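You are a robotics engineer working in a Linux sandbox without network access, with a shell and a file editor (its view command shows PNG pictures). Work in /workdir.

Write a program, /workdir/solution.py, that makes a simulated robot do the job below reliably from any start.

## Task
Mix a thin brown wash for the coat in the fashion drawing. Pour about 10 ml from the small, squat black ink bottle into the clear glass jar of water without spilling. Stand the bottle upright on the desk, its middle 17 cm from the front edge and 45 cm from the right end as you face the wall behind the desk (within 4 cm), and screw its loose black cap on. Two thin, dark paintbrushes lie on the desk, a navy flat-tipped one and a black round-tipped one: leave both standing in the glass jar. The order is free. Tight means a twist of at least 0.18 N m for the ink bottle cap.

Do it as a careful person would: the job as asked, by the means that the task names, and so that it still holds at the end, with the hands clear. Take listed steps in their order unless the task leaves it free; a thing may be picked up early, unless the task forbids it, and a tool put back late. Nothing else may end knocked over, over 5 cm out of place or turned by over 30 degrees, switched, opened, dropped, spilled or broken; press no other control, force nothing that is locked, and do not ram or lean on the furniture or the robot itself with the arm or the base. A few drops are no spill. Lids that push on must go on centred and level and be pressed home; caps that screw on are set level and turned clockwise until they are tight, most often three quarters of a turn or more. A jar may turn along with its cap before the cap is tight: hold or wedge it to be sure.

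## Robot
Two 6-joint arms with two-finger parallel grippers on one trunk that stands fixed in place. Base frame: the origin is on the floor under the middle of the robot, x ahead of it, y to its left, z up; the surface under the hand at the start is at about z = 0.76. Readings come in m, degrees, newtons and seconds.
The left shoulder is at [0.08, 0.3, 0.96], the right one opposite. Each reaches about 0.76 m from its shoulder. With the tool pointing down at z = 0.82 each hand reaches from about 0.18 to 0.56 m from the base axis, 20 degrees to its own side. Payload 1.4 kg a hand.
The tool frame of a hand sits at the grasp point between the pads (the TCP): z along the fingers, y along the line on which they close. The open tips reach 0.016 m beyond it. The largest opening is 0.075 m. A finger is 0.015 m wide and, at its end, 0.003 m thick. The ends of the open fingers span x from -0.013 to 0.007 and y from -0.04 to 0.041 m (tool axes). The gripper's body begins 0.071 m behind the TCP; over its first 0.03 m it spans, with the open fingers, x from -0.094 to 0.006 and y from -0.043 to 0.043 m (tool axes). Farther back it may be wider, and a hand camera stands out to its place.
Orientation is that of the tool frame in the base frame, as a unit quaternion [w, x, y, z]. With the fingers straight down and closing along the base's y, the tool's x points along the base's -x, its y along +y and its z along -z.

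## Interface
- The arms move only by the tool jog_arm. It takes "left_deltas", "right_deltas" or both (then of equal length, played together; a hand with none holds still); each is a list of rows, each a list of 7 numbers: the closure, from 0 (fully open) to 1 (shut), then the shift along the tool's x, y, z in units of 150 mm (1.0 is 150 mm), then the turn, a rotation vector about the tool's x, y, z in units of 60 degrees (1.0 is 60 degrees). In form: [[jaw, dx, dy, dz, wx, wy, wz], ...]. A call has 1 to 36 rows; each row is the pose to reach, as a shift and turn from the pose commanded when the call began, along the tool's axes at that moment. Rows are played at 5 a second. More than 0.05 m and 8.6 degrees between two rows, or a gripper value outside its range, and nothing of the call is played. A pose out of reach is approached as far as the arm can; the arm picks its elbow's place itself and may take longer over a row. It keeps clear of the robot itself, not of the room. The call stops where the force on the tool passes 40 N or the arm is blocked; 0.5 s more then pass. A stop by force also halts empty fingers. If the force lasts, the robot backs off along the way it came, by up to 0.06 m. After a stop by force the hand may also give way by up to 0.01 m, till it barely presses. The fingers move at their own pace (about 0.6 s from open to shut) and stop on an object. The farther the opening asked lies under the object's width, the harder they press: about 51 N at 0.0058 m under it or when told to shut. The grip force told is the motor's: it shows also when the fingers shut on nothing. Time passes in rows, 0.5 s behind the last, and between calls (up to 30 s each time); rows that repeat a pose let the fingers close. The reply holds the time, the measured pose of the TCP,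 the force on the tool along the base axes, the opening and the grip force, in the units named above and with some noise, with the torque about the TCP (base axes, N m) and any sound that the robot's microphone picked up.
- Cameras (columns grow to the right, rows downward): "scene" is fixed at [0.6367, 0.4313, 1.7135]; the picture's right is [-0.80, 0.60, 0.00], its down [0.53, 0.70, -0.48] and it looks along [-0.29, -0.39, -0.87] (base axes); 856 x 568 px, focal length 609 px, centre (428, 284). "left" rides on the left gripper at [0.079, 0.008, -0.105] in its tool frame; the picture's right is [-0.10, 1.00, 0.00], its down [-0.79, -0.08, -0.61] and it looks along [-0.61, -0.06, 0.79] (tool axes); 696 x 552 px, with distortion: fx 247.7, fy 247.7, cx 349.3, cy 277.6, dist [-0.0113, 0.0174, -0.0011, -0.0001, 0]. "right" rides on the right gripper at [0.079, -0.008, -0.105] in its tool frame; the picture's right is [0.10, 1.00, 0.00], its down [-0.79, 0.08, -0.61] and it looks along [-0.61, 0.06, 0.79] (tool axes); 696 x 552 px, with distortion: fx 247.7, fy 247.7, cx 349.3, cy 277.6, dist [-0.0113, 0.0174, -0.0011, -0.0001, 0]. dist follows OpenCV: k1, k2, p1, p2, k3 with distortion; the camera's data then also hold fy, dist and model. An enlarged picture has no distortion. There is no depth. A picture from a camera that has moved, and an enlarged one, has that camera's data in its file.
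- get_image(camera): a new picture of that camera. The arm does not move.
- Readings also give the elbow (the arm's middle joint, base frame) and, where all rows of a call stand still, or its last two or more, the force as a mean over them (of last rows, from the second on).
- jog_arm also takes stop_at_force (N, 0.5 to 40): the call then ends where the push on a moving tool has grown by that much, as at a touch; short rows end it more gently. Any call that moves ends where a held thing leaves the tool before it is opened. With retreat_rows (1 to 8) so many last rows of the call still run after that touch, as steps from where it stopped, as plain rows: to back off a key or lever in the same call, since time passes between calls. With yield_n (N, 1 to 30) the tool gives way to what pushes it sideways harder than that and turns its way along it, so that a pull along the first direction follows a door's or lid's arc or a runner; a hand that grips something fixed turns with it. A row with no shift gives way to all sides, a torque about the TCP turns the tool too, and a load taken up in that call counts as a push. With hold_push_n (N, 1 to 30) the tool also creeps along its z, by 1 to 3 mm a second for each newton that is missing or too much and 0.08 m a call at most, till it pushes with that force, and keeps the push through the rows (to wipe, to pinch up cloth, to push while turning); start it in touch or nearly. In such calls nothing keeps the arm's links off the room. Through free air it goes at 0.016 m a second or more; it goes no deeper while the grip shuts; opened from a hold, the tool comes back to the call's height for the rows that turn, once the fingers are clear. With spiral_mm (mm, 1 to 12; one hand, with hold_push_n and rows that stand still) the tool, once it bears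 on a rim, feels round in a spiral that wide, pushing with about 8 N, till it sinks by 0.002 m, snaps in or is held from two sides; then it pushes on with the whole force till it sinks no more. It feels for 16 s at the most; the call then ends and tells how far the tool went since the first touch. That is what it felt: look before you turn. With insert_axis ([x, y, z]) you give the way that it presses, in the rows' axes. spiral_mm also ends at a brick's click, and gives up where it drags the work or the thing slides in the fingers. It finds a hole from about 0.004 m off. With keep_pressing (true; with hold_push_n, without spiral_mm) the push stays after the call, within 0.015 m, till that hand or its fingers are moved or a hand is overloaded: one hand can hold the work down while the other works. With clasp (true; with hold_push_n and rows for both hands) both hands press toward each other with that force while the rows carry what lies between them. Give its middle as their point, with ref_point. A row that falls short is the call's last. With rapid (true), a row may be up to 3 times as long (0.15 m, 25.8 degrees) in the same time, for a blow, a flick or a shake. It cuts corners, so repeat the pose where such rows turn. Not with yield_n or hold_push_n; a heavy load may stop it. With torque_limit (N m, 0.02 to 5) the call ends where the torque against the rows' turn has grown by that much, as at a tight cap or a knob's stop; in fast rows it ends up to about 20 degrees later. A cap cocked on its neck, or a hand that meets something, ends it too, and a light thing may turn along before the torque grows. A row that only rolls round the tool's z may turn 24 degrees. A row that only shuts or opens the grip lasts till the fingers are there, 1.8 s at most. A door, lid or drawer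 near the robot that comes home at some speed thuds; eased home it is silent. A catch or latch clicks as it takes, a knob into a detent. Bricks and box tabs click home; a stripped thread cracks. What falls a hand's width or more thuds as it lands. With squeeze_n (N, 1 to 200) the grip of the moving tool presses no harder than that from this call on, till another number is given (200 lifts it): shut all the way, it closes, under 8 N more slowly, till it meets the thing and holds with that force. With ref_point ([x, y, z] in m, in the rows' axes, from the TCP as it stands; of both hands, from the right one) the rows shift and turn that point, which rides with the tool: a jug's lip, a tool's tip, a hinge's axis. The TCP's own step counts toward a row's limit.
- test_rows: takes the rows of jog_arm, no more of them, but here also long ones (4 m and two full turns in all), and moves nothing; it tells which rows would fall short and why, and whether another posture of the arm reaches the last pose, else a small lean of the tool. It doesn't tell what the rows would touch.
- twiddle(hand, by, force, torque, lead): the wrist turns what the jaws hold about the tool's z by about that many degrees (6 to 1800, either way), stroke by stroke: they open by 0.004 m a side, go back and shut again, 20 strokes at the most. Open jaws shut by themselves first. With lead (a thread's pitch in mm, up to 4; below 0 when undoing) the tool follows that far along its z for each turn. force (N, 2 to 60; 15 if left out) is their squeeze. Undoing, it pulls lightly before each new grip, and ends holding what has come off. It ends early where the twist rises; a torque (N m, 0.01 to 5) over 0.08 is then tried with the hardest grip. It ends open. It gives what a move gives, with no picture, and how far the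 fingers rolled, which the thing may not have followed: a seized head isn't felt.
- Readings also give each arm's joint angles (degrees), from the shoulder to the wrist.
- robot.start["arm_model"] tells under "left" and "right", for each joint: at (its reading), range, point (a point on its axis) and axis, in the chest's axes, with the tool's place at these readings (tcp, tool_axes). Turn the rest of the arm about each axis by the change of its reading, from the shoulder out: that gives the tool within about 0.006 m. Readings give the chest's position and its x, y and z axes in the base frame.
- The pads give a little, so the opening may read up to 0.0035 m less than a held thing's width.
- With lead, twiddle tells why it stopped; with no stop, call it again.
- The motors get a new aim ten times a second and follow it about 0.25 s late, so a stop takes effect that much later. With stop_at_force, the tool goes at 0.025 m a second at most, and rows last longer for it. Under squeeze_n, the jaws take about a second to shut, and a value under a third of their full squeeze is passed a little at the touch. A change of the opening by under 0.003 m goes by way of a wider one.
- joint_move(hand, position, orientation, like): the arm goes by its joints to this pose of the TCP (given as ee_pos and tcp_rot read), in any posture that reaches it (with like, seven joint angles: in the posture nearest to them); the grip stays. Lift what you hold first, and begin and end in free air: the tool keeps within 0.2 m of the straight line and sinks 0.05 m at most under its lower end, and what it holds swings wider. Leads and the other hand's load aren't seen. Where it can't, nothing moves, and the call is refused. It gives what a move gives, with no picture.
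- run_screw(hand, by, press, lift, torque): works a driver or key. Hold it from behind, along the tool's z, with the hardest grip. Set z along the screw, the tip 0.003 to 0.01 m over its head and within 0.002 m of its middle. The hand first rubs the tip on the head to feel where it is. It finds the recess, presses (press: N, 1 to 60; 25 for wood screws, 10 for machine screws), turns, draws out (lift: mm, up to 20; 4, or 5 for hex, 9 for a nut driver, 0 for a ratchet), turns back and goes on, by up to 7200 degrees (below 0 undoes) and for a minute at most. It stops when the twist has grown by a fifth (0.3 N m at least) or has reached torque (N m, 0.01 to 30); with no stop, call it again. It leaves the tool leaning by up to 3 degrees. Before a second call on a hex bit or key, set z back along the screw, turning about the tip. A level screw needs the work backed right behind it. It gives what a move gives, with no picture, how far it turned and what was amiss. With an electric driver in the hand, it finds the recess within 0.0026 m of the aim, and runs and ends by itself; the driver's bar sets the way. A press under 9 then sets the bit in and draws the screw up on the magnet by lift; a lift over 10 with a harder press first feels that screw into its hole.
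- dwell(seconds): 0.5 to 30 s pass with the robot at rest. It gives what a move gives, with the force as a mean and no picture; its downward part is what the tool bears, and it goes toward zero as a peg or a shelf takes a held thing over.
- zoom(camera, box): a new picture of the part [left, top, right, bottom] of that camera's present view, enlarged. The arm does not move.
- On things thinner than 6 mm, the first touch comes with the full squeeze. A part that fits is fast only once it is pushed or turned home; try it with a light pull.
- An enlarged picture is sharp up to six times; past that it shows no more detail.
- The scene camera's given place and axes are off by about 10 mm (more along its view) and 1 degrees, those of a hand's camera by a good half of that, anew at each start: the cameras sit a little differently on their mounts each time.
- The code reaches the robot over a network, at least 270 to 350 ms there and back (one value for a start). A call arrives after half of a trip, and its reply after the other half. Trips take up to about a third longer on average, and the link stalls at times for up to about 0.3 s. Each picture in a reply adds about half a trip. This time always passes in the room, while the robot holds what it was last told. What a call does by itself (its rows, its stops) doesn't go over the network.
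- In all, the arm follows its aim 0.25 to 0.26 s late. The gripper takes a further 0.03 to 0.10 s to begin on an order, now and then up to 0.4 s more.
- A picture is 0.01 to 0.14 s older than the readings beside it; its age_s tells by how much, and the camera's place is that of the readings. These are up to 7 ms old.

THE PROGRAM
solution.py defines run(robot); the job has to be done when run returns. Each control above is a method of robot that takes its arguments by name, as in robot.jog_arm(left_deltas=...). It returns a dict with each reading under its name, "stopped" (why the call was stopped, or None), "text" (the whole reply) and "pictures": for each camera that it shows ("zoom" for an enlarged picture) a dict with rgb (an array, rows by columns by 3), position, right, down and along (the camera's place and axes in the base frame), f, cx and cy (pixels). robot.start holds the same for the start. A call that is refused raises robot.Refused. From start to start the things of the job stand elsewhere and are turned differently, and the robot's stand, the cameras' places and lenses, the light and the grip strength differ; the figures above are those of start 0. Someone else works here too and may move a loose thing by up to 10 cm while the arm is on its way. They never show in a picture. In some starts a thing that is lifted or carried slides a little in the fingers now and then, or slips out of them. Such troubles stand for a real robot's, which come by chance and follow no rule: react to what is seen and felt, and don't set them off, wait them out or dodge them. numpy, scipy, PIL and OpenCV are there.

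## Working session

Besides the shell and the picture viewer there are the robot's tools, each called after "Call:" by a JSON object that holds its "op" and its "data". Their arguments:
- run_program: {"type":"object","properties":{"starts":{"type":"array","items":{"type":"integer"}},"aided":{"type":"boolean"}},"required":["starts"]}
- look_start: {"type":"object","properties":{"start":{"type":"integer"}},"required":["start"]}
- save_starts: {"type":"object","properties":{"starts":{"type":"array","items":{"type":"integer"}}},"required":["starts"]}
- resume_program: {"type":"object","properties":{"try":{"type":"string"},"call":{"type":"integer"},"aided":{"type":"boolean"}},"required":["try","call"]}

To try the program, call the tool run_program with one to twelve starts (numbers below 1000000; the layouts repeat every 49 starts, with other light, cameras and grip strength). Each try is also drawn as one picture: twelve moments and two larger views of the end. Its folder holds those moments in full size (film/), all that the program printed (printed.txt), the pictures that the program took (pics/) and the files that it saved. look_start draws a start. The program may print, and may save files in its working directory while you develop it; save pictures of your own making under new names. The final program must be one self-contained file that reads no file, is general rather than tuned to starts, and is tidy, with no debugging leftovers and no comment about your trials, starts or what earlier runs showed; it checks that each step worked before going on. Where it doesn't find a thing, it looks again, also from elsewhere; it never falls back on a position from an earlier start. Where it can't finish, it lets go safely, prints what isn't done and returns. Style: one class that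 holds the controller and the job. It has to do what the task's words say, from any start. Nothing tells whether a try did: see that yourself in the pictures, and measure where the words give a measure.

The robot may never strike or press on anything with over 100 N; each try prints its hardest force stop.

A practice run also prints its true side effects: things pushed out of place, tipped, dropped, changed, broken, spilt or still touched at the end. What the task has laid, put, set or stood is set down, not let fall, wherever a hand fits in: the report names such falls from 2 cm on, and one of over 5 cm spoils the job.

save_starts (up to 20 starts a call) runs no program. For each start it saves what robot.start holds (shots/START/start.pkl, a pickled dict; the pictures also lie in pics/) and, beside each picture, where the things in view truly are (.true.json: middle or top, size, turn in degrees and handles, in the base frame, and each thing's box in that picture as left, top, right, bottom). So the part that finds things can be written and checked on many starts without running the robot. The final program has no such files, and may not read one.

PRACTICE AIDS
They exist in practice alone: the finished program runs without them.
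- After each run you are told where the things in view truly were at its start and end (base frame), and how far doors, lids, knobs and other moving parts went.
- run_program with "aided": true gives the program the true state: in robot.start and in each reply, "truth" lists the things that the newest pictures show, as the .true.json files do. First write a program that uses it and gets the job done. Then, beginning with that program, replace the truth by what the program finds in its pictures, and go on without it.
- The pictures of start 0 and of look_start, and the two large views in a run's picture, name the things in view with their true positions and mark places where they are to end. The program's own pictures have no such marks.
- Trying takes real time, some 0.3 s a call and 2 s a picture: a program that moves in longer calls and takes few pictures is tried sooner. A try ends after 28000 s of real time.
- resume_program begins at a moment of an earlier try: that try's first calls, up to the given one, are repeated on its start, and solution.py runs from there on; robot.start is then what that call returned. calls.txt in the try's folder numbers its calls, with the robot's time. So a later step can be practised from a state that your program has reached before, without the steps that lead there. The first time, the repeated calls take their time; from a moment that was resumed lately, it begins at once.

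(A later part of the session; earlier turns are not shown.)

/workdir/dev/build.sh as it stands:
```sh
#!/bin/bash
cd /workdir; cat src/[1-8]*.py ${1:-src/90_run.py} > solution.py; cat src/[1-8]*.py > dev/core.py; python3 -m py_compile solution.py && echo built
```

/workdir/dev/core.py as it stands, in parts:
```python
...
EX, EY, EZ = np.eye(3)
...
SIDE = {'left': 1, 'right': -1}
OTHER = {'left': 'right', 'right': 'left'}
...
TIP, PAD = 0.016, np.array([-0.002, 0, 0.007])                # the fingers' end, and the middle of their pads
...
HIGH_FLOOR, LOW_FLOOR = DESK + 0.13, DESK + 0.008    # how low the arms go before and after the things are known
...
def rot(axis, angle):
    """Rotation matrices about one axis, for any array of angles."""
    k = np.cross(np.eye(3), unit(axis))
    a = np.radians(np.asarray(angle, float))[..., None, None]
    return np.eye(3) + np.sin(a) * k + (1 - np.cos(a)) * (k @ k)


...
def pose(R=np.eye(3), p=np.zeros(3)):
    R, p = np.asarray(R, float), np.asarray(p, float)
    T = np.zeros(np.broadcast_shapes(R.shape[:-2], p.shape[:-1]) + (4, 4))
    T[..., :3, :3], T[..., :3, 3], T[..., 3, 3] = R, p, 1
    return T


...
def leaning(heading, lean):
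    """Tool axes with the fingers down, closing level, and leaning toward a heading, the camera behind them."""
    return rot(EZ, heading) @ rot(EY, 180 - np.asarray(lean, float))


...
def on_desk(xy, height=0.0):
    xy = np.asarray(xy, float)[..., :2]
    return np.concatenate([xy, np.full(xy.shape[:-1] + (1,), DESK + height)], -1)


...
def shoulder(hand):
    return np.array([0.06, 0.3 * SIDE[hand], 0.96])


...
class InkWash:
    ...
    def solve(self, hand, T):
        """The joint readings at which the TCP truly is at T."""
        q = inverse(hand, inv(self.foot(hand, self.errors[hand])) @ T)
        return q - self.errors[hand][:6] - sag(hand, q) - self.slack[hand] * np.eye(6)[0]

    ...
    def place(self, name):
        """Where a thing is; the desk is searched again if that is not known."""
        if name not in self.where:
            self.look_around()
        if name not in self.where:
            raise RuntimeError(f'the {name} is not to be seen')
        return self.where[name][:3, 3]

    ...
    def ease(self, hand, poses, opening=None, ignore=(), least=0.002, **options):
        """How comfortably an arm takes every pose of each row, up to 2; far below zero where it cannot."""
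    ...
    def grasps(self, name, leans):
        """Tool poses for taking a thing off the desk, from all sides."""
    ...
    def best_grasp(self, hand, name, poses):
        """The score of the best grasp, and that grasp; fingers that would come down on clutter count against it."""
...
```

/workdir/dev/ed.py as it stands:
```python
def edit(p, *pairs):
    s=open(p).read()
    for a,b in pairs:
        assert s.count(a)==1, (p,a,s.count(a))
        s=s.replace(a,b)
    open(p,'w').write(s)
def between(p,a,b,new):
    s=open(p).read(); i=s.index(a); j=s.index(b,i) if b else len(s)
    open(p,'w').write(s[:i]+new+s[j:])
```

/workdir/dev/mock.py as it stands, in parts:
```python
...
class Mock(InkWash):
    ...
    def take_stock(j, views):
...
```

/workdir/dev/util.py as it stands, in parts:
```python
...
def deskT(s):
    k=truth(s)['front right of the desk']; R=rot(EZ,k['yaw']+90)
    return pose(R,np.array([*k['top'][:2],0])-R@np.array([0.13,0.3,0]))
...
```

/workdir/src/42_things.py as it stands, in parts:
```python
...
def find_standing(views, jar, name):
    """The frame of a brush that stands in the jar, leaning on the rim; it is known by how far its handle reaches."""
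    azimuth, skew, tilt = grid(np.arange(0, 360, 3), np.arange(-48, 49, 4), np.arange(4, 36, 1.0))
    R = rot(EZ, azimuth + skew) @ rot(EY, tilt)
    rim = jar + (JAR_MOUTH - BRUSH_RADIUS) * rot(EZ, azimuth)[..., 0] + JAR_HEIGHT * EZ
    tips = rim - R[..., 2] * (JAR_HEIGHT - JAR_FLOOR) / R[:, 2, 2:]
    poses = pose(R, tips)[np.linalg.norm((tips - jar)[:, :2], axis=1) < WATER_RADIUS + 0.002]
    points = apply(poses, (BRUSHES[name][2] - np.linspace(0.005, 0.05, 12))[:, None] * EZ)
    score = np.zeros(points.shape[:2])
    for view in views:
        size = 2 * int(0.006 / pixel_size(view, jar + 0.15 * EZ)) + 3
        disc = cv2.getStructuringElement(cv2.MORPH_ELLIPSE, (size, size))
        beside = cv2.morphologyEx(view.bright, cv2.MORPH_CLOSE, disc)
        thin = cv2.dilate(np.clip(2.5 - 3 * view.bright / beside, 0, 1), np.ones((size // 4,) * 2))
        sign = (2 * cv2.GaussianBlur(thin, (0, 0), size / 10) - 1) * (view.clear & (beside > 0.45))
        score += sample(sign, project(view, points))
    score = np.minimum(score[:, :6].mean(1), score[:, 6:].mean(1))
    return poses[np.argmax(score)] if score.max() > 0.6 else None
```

View /workdir/view/a.png

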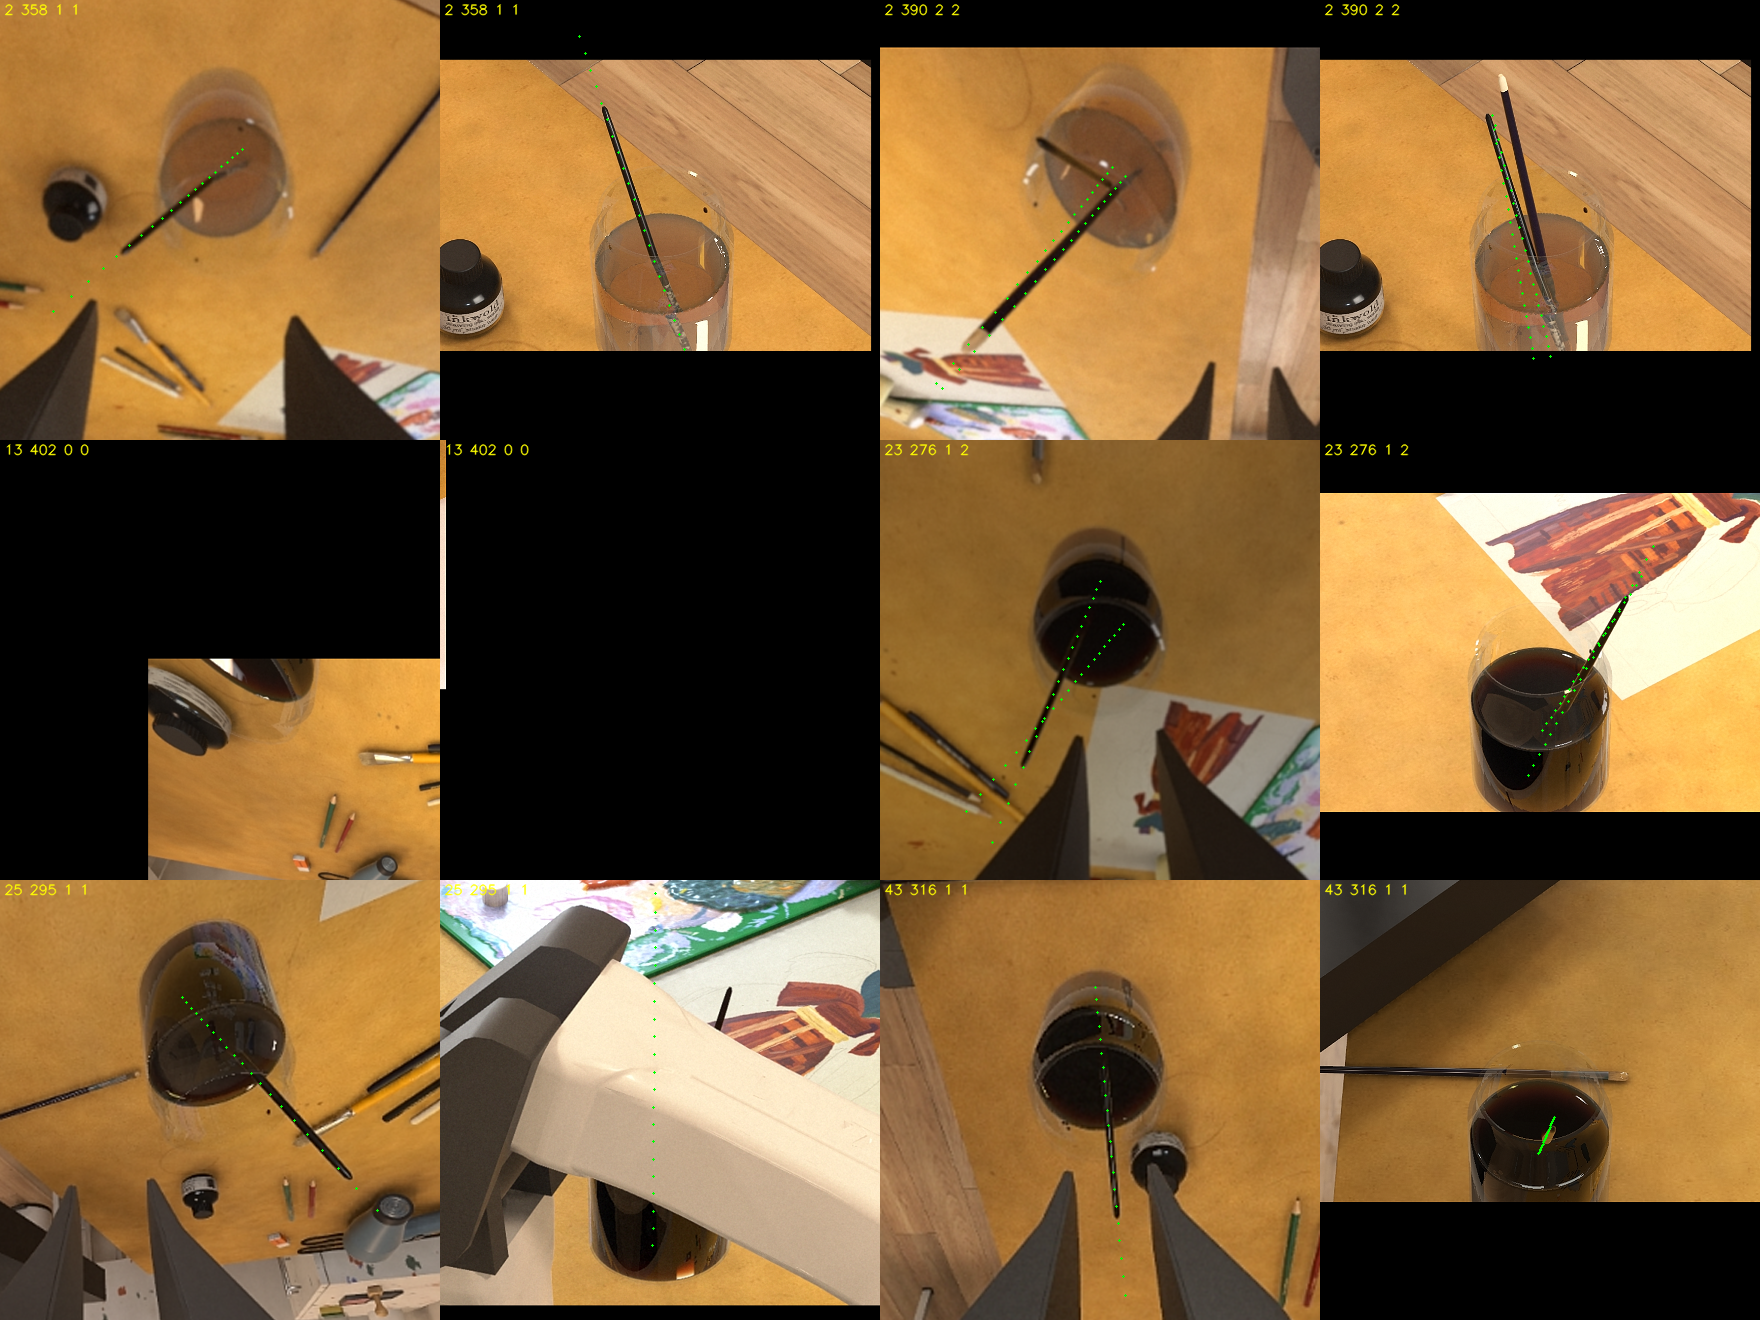

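```bash
cd /workdir && python3 - <<'E'
import sys; sys.path.insert(0,'dev')
from ed import *
edit('src/42_things.py',("if score.max() > 0.6 else None","if score.max() > 1.2 else None"))
E
dev/build.sh
cat > dev/t32.py <<'E'
import sys; sys.path.insert(0,'/workdir/dev')
from mock import *
rows=[]
for s in range(49):
    j=Mock(s); j.desk=deskT(s); j.take_stock(None); cap=j.place('cap')
    h=min(SIDE,key=lambda h:np.linalg.norm((cap-shoulder(h))[:2])); d=np.linalg.norm((cap-shoulder(h))[:2])
    sc=max(j.best_grasp(x,'cap',j.grasps('cap',np.arange(0,53,2.5)))[0] for x in SIDE)
    rows.append((d,s,h,sc,np.linalg.norm((cap-shoulder(OTHER[h]))[:2])))
for r in sorted(rows)[20:]: print('%.3f %d %s %.1f other %.3f'%r)
j=Mock(0); j.floor=LOW_FLOOR
for roll in (0,30,60,75,90,105,115):
  best=(0,)
  for lean in np.arange(30,75,1.0):
    for dh in (-20,-10,0,10,20):
      r=np.arange(0.55,0.80,0.002); R=leaning(dh,lean)@rot(EZ,roll); P=pose(R,on_desk(shoulder('left')+r[:,None]*EX,0.011)-TIP*R[:,2])
      e=j.ease('left',P[:,None],0,('desk','other'))
      if (e>0).any() and r[e>0].max()>best[0]: best=(r[e>0].max(),lean,dh,j.solve('left',P[e>0][-1]))
  print(roll,best)
E
export OMP_NUM_THREADS=1; time python3 dev/t32.py; grep -n "drag_cap" -A8 runs/017_start{1,4}/printed.txt | grep -v "File\|self\." | cut -c1-220 | head -40
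```

```text
built
0.657 12 left 2.0 other 0.694
0.657 14 left 2.0 other 0.694
0.657 15 left 2.0 other 0.694
0.657 21 left 2.0 other 0.694
0.657 26 left 1.8 other 0.694
0.657 27 left 1.8 other 0.694
0.657 33 left 1.8 other 0.694
0.657 48 left 2.0 other 0.694
0.671 31 right 1.5 other 0.678
0.671 36 right 1.5 other 0.678
0.686 1 left 1.2 other 0.762
0.686 6 left 1.2 other 0.762
0.686 16 left 1.2 other 0.762
0.686 20 left 1.2 other 0.762
0.686 47 left 1.2 other 0.762
0.703 2 left -99.0 other 0.738
0.703 19 left -99.0 other 0.738
0.703 24 left -99.0 other 0.738
0.703 30 left -99.0 other 0.738
0.703 34 left -99.0 other 0.738
0.703 37 left -99.0 other 0.738
0.703 40 left -99.0 other 0.738
0.703 44 left -99.0 other 0.738
0.703 46 left -99.0 other 0.738
0.716 4 right -99.0 other 0.723
0.716 8 right -99.0 other 0.723
0.716 35 right -99.0 other 0.723
0.716 38 right -99.0 other 0.723
0.716 39 right -99.0 other 0.723
0 (np.float64(0.7080000000000002), np.float64(52.0), 0, array([-0.   , 83.315, 26.222, 17.779, -0.   , -0.   ]))
30 (np.float64(0.7260000000000002), np.float64(56.0), -10, array([ 0.085, 85.48 , 25.691, 12.53 ,  8.399, 35.681]))
60 (np.float64(0.7600000000000002), np.float64(66.0), -10, array([-0.976, 92.507, 22.875, -1.905,  8.292, 63.682]))
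75 (np.float64(0.7580000000000002), np.float64(63.0), -20, array([ 1.335, 91.676, 23.731,  2.535, 18.972, 85.075]))
90 (np.float64(0.7600000000000002), np.float64(61.0), -10, array([-1.509, 92.785, 22.333,  3.395,  7.48 , 94.119]))
105 (np.float64(0.7460000000000002), np.float64(52.0), -10, array([ -1.526,  88.795,  24.911,  13.921,   6.734, 110.222]))
115 (np.float64(0.7320000000000002), np.float64(47.0), 0, array([ -3.901,  87.62 ,  24.548,  20.268,  -2.845, 112.293]))
runs/017_start1/printed.txt:45:[139 320s] > drag_cap left
runs/017_start1/printed.txt-46-[140 320s] jar moved 1.2 [0.469 0.209 0.76 ] ([0.462, 0.209, 0.814], 101.0, 0)
runs/017_start1/printed.txt-47-[144 330s] close left cap  sup 0.76 [-0.3  1.  -2.7] [0. 0. 0.] at [0.723 0.094 0.757] tilt 0.0 ([0.714, 0.092, 0.766], -90.0, 180)
runs/017_start1/printed.txt-48-[159 360s] close left cap  sup 0.00 [0. 0. 0.] [0. 0. 0.] at [0.653 0.116 0.757] tilt 0.0 ([0.667, 0.165, 0.774], 87.0, 90)
runs/017_start1/printed.txt-49-Traceback (most recent call last):
runs/017_start1/printed.txt-52-           ~~~~~~~~~~~~~^^^^^^^^^^^^^
runs/017_start1/printed.txt-54-    return getattr(super(Talk, self), name)(*a, **k)
runs/017_start1/printed.txt-55-           ~~~~~~~~~~~~~~~~~~~~~~~~~~~~~~~~^^^^^^^^^
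runs/017_start1/printed.txt-58-    ~~~~~~~~~~~~^^^^^^^^^^^^^
runs/017_start1/printed.txt-60-    raise RuntimeError(f'the {name} is not where it was')
runs/017_start1/printed.txt-61-RuntimeError: the cap is not where it was
runs/017_start1/printed.txt-62-Trouble: the cap is not where it was.
runs/017_start1/printed.txt-63-DUMP trouble159 after call 159 t 360.0
runs/017_start1/printed.txt-64-DUMP start_cap163 after call 163 t 371.4
--
runs/017_start4/printed.txt:30:[103 246s] > drag_cap left
runs/017_start4/printed.txt:31:[103 246s] > drag_cap right
runs/017_start4/printed.txt-32-[104 246s] jar moved 1.3 [0.505 0.093 0.76 ] ([0.503, 0.09, 0.814], 42.0, 0)
runs/017_start4/printed.txt-33-[107 253s] close right cap  sup 0.70 [-3.1 -0.7 -1.1] [-0.  0.  0.] at [ 0.717 -0.003  0.759] tilt 0.0 ([0.714, -0.008, 0.766], -90.0, 180)
runs/017_start4/printed.txt-34-[126 287s] close right cap  sup 0.00 [0. 0. 0.] [0. 0. 0.] at [ 0.65  -0.033  0.759] tilt 0.0 ([0.691, -0.013, 0.773], -55.0, 90)
runs/017_start4/printed.txt-35-Traceback (most recent call last):
runs/017_start4/printed.txt-38-           ~~~~~~~~~~~~~^^^^^^^^^^^^^
runs/017_start4/printed.txt-40-    return getattr(super(Talk, self), name)(*a, **k)
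runs/017_start4/printed.txt-41-           ~~~~~~~~~~~~~~~~~~~~~~~~~~~~~~~~^^^^^^^^^
runs/017_start4/printed.txt-44-    ~~~~~~~~~~~~^^^^^^^^^^^^^
runs/017_start4/printed.txt-46-    raise RuntimeError(f'the {name} is not where it was')
runs/017_start4/printed.txt-47-RuntimeError: the cap is not where it was
runs/017_start4/printed.txt-48-Trouble: the cap is not where it was.
runs/017_start4/printed.txt-49-DUMP trouble126 after call 126 t 286.9
runs/017_start4/printed.txt-50-DUMP start_cap130 after call 130 t 298.0
real	0m26.556s
user	0m25.777s
sys	0m0.709s
```

```bash
cd /workdir && grep -n "Trouble\|SOUND\|STOPPED" runs/01[3-7]_start*/printed.txt | cut -c1-190; grep -n "held" runs/017_start*/printed.txt | grep "brush" | cut -c1-200; sed -n 117,146p runs/017_start13/printed.txt | grep -v "File\|\^\^\|self\." | cut -c1-200
```

```text
runs/016_start15/printed.txt:11:[73 180s] STOPPED stopped in row 13 (right hand): the held thing left the tool; the commanded pose is now the measured one
runs/016_start15/printed.txt:64:[207 497s] STOPPED stopped in row 10 (left hand): the held thing left the tool; the commanded pose is now the measured one
runs/016_start15/printed.txt:117:[348 830s] STOPPED stopped in row 10 (right hand): the held thing left the tool; the commanded pose is now the measured one
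runs/016_start15/printed.txt:185:[541 1242s] STOPPED stopped in row 7 (right hand): the held thing left the tool; the commanded pose is now the measured one
runs/017_start1/printed.txt:62:Trouble: the cap is not where it was.
runs/017_start13/printed.txt:136:Trouble: the jar is not where it was.
runs/017_start13/printed.txt:164:Trouble: the jar is not where it was.
runs/017_start13/printed.txt:181:Trouble: the jar is not to be seen.
runs/017_start2/printed.txt:49:Trouble: the left hand has missed the cap.
runs/017_start23/printed.txt:131:Trouble: the right hand has missed the navy brush.
runs/017_start23/printed.txt:148:Trouble: the jar is not to be seen.
runs/017_start23/printed.txt:165:Trouble: the jar is not to be seen.
runs/017_start23/printed.txt:182:Trouble: the jar is not to be seen.
runs/017_start4/printed.txt:48:Trouble: the cap is not where it was.
runs/017_start4/printed.txt:69:Trouble: the cap is not to be seen.
runs/017_start4/printed.txt:89:Trouble: the cap cannot be brought to its place.
runs/017_start4/printed.txt:110:Trouble: the cap is not to be seen.
runs/017_start43/printed.txt:141:Trouble: the navy brush cannot be brought to its place.
runs/017_start43/printed.txt:158:Trouble: the jar is not to be seen.
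runs/017_start43/printed.txt:175:Trouble: the jar is not to be seen.
runs/017_start43/printed.txt:192:Trouble: the jar is not to be seen.
runs/017_start5/printed.txt:94:Trouble: the jar is not where it was.
runs/017_start13/printed.txt:123:[340 765s] close left black brush held sup 0.88 [1.2 0.  0.7] [ 0.1  1.7 -0. ] at [0.338 0.316 0.79 ] tilt 87.6 ([0.428, 0.32, 0.789], 90.0, 91)
runs/017_start13/printed.txt:139:[345 778s] close left black brush held sup 0.64 [ 2.2 -0.   1.6] [-0.   2.6 -0. ] at [0.399 0.032 0.892] tilt 9.6 ([0.409, 0.026, 0.974], 90.0, 6)
runs/017_start13/printed.txt:140:[348 790s] close left black brush held sup 0.88 [-0.8  0.   0.1] [ 0.   0.1 -0. ] at [ 0.325 -0.005  0.796] tilt 89.6 ([0.294, -0.073, 0.805], -30.0, 85)
runs/017_start2/printed.txt:132:[342 834s] close left black brush held sup 0.87 [-0.9 -0.4 -0.2] [ 0.1  0.2 -0. ] at [0.44  0.275 0.79 ] tilt 89.2 ([0.525, 0.27, 0.791], 90.0, 91)
runs/017_start2/printed.txt:143:[379 954s] close right navy brush held sup 0.16 [ 1.  -0.  -1.2] [0.  1.7 0. ] at [0.462 0.071 0.79 ] tilt 87.9 ([0.368, 0.067, 0.79], -91.0, 90)
runs/017_start23/printed.txt:107:[265 605s] close left black brush held sup 0.99 [0.4 0.1 0. ] [-0.1  1.   0. ] at [0.346 0.268 0.791] tilt 88.1 ([0.427, 0.271, 0.79], 90.0, 91)
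runs/017_start25/printed.txt:92:[279 634s] close left black brush held sup 1.00 [-0.2 -0.1  0. ] [ 0.1  0.6 -0. ] at [0.357 0.218 0.791] tilt 88.7 ([0.428, 0.219, 0.79], 90.0, 91)
runs/017_start43/printed.txt:119:[294 649s] close left black brush held sup 0.98 [ 0.8 -0.1  0.7] [ 0.   1.1 -0. ] at [0.127 0.442 0.792] tilt 88.4 ([0.184, 0.497, 0.792], 135.0, 91)
runs/017_start43/printed.txt:121:[303 681s] close left black brush held sup 0.98 [ 0.2 -0.1 -0.2] [ 0.   0.7 -0. ] at [0.309 0.203 0.892] tilt 7.8 ([0.32, 0.199, 0.97], 87.0, 6)
[318 710s] > stand_brush black brush
[318 710s] > pick left black brush
[324 738s] jar moved 3.2 [0.394 0.036 0.76 ] ([0.403, 0.037, 0.814], 73.0, 0)
[328 744s] close left black brush  sup 0.74 [-0.   0.4  0. ] [ 0.5 -0.   0. ] at [0.34  0.318 0.762] tilt 90.0 ([0.43, 0.32, 0.763], 90.0, 90)
[338 763s] shut left black brush 0.0026 37.2 M [-0.02, 0.02, 0.03]
[338 763s] hold left black brush 0.0026 37.2 lean 0 F [-1.6, 0.0, 1.4]
[340 765s] close left black brush held sup 0.88 [1.2 0.  0.7] [ 0.1  1.7 -0. ] at [0.338 0.316 0.79 ] tilt 87.6 ([0.428, 0.32, 0.789], 90.0, 91)
Traceback (most recent call last):
RuntimeError: the jar is not where it was
Trouble: the jar is not where it was.
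DUMP trouble342 after call 342 t 774.1
[344 778s] > put left
[345 778s] close left black brush held sup 0.64 [ 2.2 -0.   1.6] [-0.   2.6 -0. ] at [0.399 0.032 0.892] tilt 9.6 ([0.409, 0.026, 0.974], 90.0, 6)
[348 790s] close left black brush held sup 0.88 [-0.8  0.   0.1] [ 0.   0.1 -0. ] at [ 0.325 -0.005  0.796] tilt 89.6 ([0.294, -0.073, 0.805], -30.0, 85)
[353 799s] press 4 [-3.0, 8.5, 2.7] M [0.04, -0.03, -0.02] z -6.4
[354 801s] press 0.5 [-2.4, 5.2, 1.2] M [0.01, -0.02, 0.0] z -6.3
[354 801s] > let_go left
[356 804s] press 0 [-0.1, 0.8, 0.0] M [-0.03, -0.06, -0.03] z 19.3
[358 807s] close left black brush  sup 0.75 [ 0.  -0.5 -0.2] [-0.3  0.   0. ] at [0.321 0.002 0.762] tilt 90.0 ([0.288, -0.066, 0.762], -30.0, 90)
DUMP stand_brush359 after call 359 t 815.6
```

```bash
cd /workdir && sed -n 1,14p runs/016_start15/printed.txt | cut -c1-200; sed -n 58,66p runs/016_start15/printed.txt | cut -c1-200;  sed -n 112,119p runs/016_start15/printed.txt | cut -c1-200; echo; sed -n 110,118p runs/017_start23/printed.txt | cut -c1-200;  echo; sed -n 28,60p runs/017_start2/printed.txt | grep -v "File\|\^\^\|self\."| cut -c1-200; sed -n 137,147p runs/017_start2/printed.txt | cut -c1-200; ls runs/017_start23/c2[789]* runs/017_start23/c30* runs/017_start2/c3[67]*
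```

```text
resuming /workdir/runs/012_start15/survey.key 0.00029999999999996696
[61 133s] stock {'jar': [0.476, 0.046, 0.76], 'bottle': [0.447, -0.359, 0.76], 'cap': [0.666, 0.036, 0.76], 'navy brush': [0.419, 0.066, 0.762]} level 0.8220 cap z 1.0
DUMP pour061 after call 61 t 133.1
[61 133s] > pour
[61 133s] > pick right bottle
[62 133s] jar moved 0.4 [0.476 0.045 0.76 ] ([0.476, 0.05, 0.814], 75.0, 0)
[66 164s] close right bottle  sup 0.80 [0.5 0.8 0.6] [ 0.  0. -0.] at [ 0.448 -0.358  0.761] tilt 0.0 ([0.451, -0.356, 0.784], 164.0, 0)
[68 168s] close right bottle  sup 0.87 [ 0.   0.5 -1.1] [-0. -0. -0.] at [ 0.448 -0.358  0.759] tilt 0.0 ([0.451, -0.356, 0.784], 164.0, 0)
[70 173s] hold right bottle 0.0449 27.2 lean 0 F [0.4, -1.6, 2.1]
[72 176s] close right bottle held sup 0.84 [-0.4 -0.2  0.5] [ 0.1  0.9 -0. ] at [ 0.444 -0.356  0.824] tilt 1.3 ([0.447, -0.355, 0.848], 164.0, 1)
[73 180s] STOPPED stopped in row 13 (right hand): the held thing left the tool; the commanded pose is now the measured one
Trying again: the right hand was stopped: stopped in row 13 (right hand): the held thing left the tool; the commanded pose is now the measured one.
Traceback (most recent call last):
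  File "solution.py", line 2184, in method
[191 450s] > pour
[191 450s] > pick left bottle
[192 450s] jar moved 0.9 [0.476 0.045 0.76 ] ([0.476, 0.05, 0.814], 75.0, 0)
[199 482s] close left bottle  sup 0.75 [ 1.  -0.5 -0. ] [ 0. -0. -0.] at [ 0.376 -0.028  0.76 ] tilt 0.0 ([0.375, -0.025, 0.784], -99.0, 0)
[203 488s] close left bottle  sup 0.78 [-0.3 -0.8 -0.1] [-0. -0. -0.] at [ 0.376 -0.029  0.76 ] tilt 0.0 ([0.375, -0.025, 0.784], -99.0, 0)
[206 494s] hold left bottle 0.0451 27.5 lean 0 F [2.5, -4.6, 1.5]
[207 497s] STOPPED stopped in row 10 (left hand): the held thing left the tool; the commanded pose is now the measured one
Trying again: the left hand was stopped: stopped in row 10 (left hand): the held thing left the tool; the commanded pose is now the measured one.
Traceback (most recent call last):
[329 782s] > pick right bottle
[330 782s] jar moved 0.3 [0.476 0.045 0.76 ] ([0.476, 0.05, 0.814], 75.0, 0)
[335 810s] close right bottle  sup 0.76 [ 0.7 -0.1  0.6] [-0. -0. -0.] at [ 0.372 -0.025  0.761] tilt 0.0 ([0.371, -0.022, 0.784], -102.0, 0)
[338 815s] close right bottle  sup 0.78 [0.5 0.2 0.1] [-0. -0.  0.] at [ 0.373 -0.025  0.761] tilt 0.0 ([0.371, -0.022, 0.784], -102.0, 0)
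[347 827s] hold right bottle 0.0451 26.5 lean 0 F [-0.1, -0.3, 0.6]
[348 830s] STOPPED stopped in row 10 (right hand): the held thing left the tool; the commanded pose is now the measured one
Trying again: the right hand was stopped: stopped in row 10 (right hand): the held thing left the tool; the commanded pose is now the measured one.
Traceback (most recent call last):

[276 642s] standing 2
DUMP stand_brush276 after call 276 t 641.8
[276 642s] > stand_brush navy brush
[276 642s] > pick right navy brush
[281 662s] jar moved 2.0 [0.415 0.113 0.76 ] ([0.422, 0.117, 0.814], -177.0, 0)
[286 674s] close right navy brush  sup 0.72 [0.  1.6 0.4] [-0.  0. -0.] at [0.366 0.071 0.762] tilt 90.0 ([0.269, 0.07, 0.763], -90.0, 90)
[304 705s] shut right navy brush 0.0169 0.0 M [0.01, -0.02, 0.01]
[304 705s] hold right navy brush 0.0169 0.0 lean 10 F [-0.8, -0.9, 1.2]
Traceback (most recent call last):

DUMP start_cap102 after call 102 t 258.2
[102 258s] > start_cap
[102 258s] > pick left cap
[104 263s] jar moved 2.9 [ 0.387 -0.055  0.76 ] ([0.391, -0.056, 0.814], 138.0, 0)
[111 275s] close left cap  sup 0.62 [-2.3  1.2 -1. ] [ 0.  0. -0.] at [0.709 0.05  0.759] tilt 0.0 ([0.714, 0.042, 0.766], -90.0, 180)
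[120 287s] close left cap  sup 0.69 [ 2.  -1.8 -0.5] [0. 0. 0.] at [0.711 0.048 0.758] tilt 0.0 ([0.714, 0.042, 0.766], -90.0, 180)
[130 303s] shut left cap 0.0384 0.1 M [0.0, 0.02, 0.05]
[130 303s] hold left cap 0.0384 0.1 lean 52 F [-5.9, 2.4, 1.3]
Traceback (most recent call last):
RuntimeError: the left hand has missed the cap
Trouble: the left hand has missed the cap.
DUMP trouble130 after call 130 t 303.2
DUMP start_cap134 after call 134 t 315.6
[134 316s] > start_cap
[134 316s] > look_around
[175 410s] stock {'jar': [0.389, -0.052, 0.76], 'bottle': [0.366, -0.265, 0.76], 'cap': [0.712, 0.06, 0.76], 'black brush': [0.447, 0.274, 0.762], 'navy brush': [0.463, 0.074, 0.762]} level 0.8255 cap
[175 410s] > pick left cap
[176 410s] jar moved 0.7 [ 0.388 -0.053  0.76 ] ([0.391, -0.056, 0.814], 138.0, 0)
[181 420s] close left cap  sup 0.60 [-1.4  0.4 -1.7] [-0.  0. -0.] at [0.711 0.06  0.758] tilt 0.0 ([0.715, 0.054, 0.766], -75.0, 180)
[185 429s] close left cap  sup 0.72 [ 2.3 -0.9  1.4] [ 0. -0.  0.] at [0.713 0.06  0.76 ] tilt 0.0 ([0.715, 0.054, 0.766], -75.0, 180)
[189 437s] shut left cap 0.0255 40.4 M [0.01, 0.1, -0.06]
[189 437s] hold left cap 0.0255 40.4 lean 50 F [2.2, -0.3, 2.3]
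[358 913s] > stand_brush navy brush
[358 913s] > pick right navy brush
[359 913s] jar moved 0.4 [ 0.388 -0.052  0.76 ] ([0.391, -0.056, 0.814], 138.0, 0)
[365 929s] close right navy brush  sup 0.71 [-0.  -0.5  0.2] [-0.4 -0.  -0. ] at [0.463 0.074 0.762] tilt 90.0 ([0.369, 0.07, 0.763], -90.0, 90)
[377 951s] shut right navy brush 0.0029 35.9 M [0.0, 0.03, -0.04]
[377 951s] hold right navy brush 0.0029 35.9 lean 10 F [0.0, 1.5, -0.8]
[379 954s] close right navy brush held sup 0.16 [ 1.  -0.  -1.2] [0.  1.7 0. ] at [0.462 0.071 0.79 ] tilt 87.9 ([0.368, 0.067, 0.79], -91.0, 90)
[382 965s] jar moved 0.2 [ 0.388 -0.052  0.76 ] ([0.391, -0.056, 0.814], 138.0, 0)
[383 970s] > let_go right
[390 990s] standing 2
The job is done.
runs/017_start2/c365_0_navy .png
runs/017_start2/c379_0_navy .png
runs/017_start23/c286_0_navy .pngls: cannot access 'runs/017_start23/c30*': No such file or directory
```

```bash
cd /workdir && ls runs/016_start15 | head -50; sed -n 14,58p runs/016_start15/printed.txt | grep -v "File\|\^\^\|self\.\|return\|~~" | cut -c1-220; sed -n 280,312p runs/017_start23/calls.txt | cut -c1-200
```

```text
c066_0_bottl.png
c068_0_bottl.png
c072_0_bottl.png
c121_0_bottl.png
c126_0_bottl.png
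c134_0_bottl.png
c138_0_bottl.png
c140_0_bottl.png
c199_0_bottl.png
c203_0_bottl.png
c256_0_bottl.png
c262_0_bottl.png
c270_0_bottl.png
c273_0_bottl.png
c275_0_bottl.png
c335_0_bottl.png
c338_0_bottl.png
c397_0_bottl.png
c400_0_bottl.png
c423_0_cap.png
c425_0_cap.png
c436_0_cap.png
c438_0_cap.png
c440_0_cap.png
c451_0_cap.png
c453_0_bottl.png
c455_0_bottl.png
c523_0_bottl.png
c529_0_bottl.png
c540_0_bottl.png
calls.txt
film
film.png
pics
pour061.key
pour061.pkl
pour116.key
pour116.pkl
pour191.key
pour191.pkl
pour250.key
pour250.pkl
pour329.key
pour329.pkl
printed.txt
screw_cap_on390.key
screw_cap_on390.pkl
solution.py
tighten_cap515.key
tighten_cap515.pkl
    raise RuntimeError(f'the {hand} hand was stopped: {stopped}')
RuntimeError: the right hand was stopped: stopped in row 13 (right hand): the held thing left the tool; the commanded pose is now the measured one
DUMP trouble073 after call 73 t 179.7
[76 186s] > look_around
[116 276s] stock {'jar': [0.476, 0.046, 0.76], 'bottle': [0.422, -0.305, 0.76], 'cap': [0.666, 0.036, 0.76], 'navy brush': [0.42, 0.066, 0.762]} level 0.8222 cap z 1.0
DUMP pour116 after call 116 t 275.7
[116 276s] > pour
[116 276s] > pick right bottle
[117 276s] jar moved 0.4 [0.476 0.046 0.76 ] ([0.476, 0.05, 0.814], 75.0, 0)
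[121 298s] close right bottle  sup 0.80 [0.2 0.8 0.7] [0. 0. 0.] at [ 0.422 -0.305  0.761] tilt 0.0 ([0.425, -0.302, 0.784], -160.0, 0)
[126 304s] close right bottle  sup 0.79 [ 0.1  0.1 -0.1] [ 0.  0. -0.] at [ 0.422 -0.304  0.761] tilt 0.0 ([0.425, -0.302, 0.784], -160.0, 0)
[132 313s] hold right bottle 0.0444 27.4 lean 0 F [-1.1, -0.7, 1.3]
[134 316s] close right bottle held sup 0.88 [-0.8 -0.1 -0.2] [0.  0.3 0. ] at [ 0.419 -0.303  0.826] tilt 0.7 ([0.421, -0.302, 0.849], -159.0, 1)
[137 327s] jar moved 0.2 [0.476 0.045 0.76 ] ([0.476, 0.05, 0.814], 75.0, 0)
[138 327s] close right bottle held sup 0.86 [-0.4  0.  -0. ] [ 0.   0.6 -0. ] at [ 0.402 -0.006  0.878] tilt 0.7 ([0.402, -0.002, 0.902], 20.0, 0)
[140 332s] close right bottle held sup 0.84 [-0.4 -0.  -0.3] [ 0.  1. -0.] at [0.484 0.094 0.884] tilt 52.4 ([0.478, 0.08, 0.899], 8.0, 54)
[141 332s] jar moved 22.6 [0.499 0.05  0.76 ] ([0.476, 0.05, 0.814], 75.0, 0)
Trying again: the bottle is not safely over the jar.
Traceback (most recent call last):
RuntimeError: the bottle is not safely over the jar
DUMP trouble142 after call 142 t 337.9
[144 340s] > put right
[148 352s] press 4 [-5.8, -3.5, 4.6] z -1.0
[149 354s] press 0.5 [-1.3, -1.0, 0.6] z -0.2
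[149 354s] > let_go right
[151 357s] press 0 [2.2, 1.0, -0.9] z 24.6
[153 365s] > look_around
[191 450s] stock {'jar': [0.476, 0.045, 0.76], 'bottle': [0.375, -0.028, 0.76], 'cap': [0.666, 0.036, 0.76], 'navy brush': [0.418, 0.066, 0.762], 'black brush': [0.406, 0.266, 0.762]} level 0.8218 cap z 1.0
DUMP pour191 after call 191 t 449.7
[191 450s] > pour
280 654.9 s get_image
281 661.5 s jog_arm
282 667.0 s jog_arm
283 673.1 s jog_arm
284 674.5 s jog_arm
285 675.0 s get_image
286 676.5 s zoom
287 678.8 s jog_arm
288 680.1 s jog_arm
289 681.4 s jog_arm
290 682.7 s jog_arm
291 683.9 s jog_arm
292 685.3 s jog_arm
293 686.6 s jog_arm
294 687.8 s jog_arm
295 690.3 s jog_arm
296 691.6 s jog_arm
297 692.9 s jog_arm
298 694.2 s jog_arm
299 695.5 s jog_arm
300 696.8 s jog_arm
301 698.1 s jog_arm
302 699.4 s jog_arm
303 702.6 s jog_arm
304 705.2 s jog_arm
305 706.4 s joint_move
306 707.7 s joint_move
307 710.2 s jog_arm
308 715.7 s jog_arm
309 721.0 s jog_arm
310 721.5 s zoom
311 722.4 s zoom
312 723.2 s zoom
```

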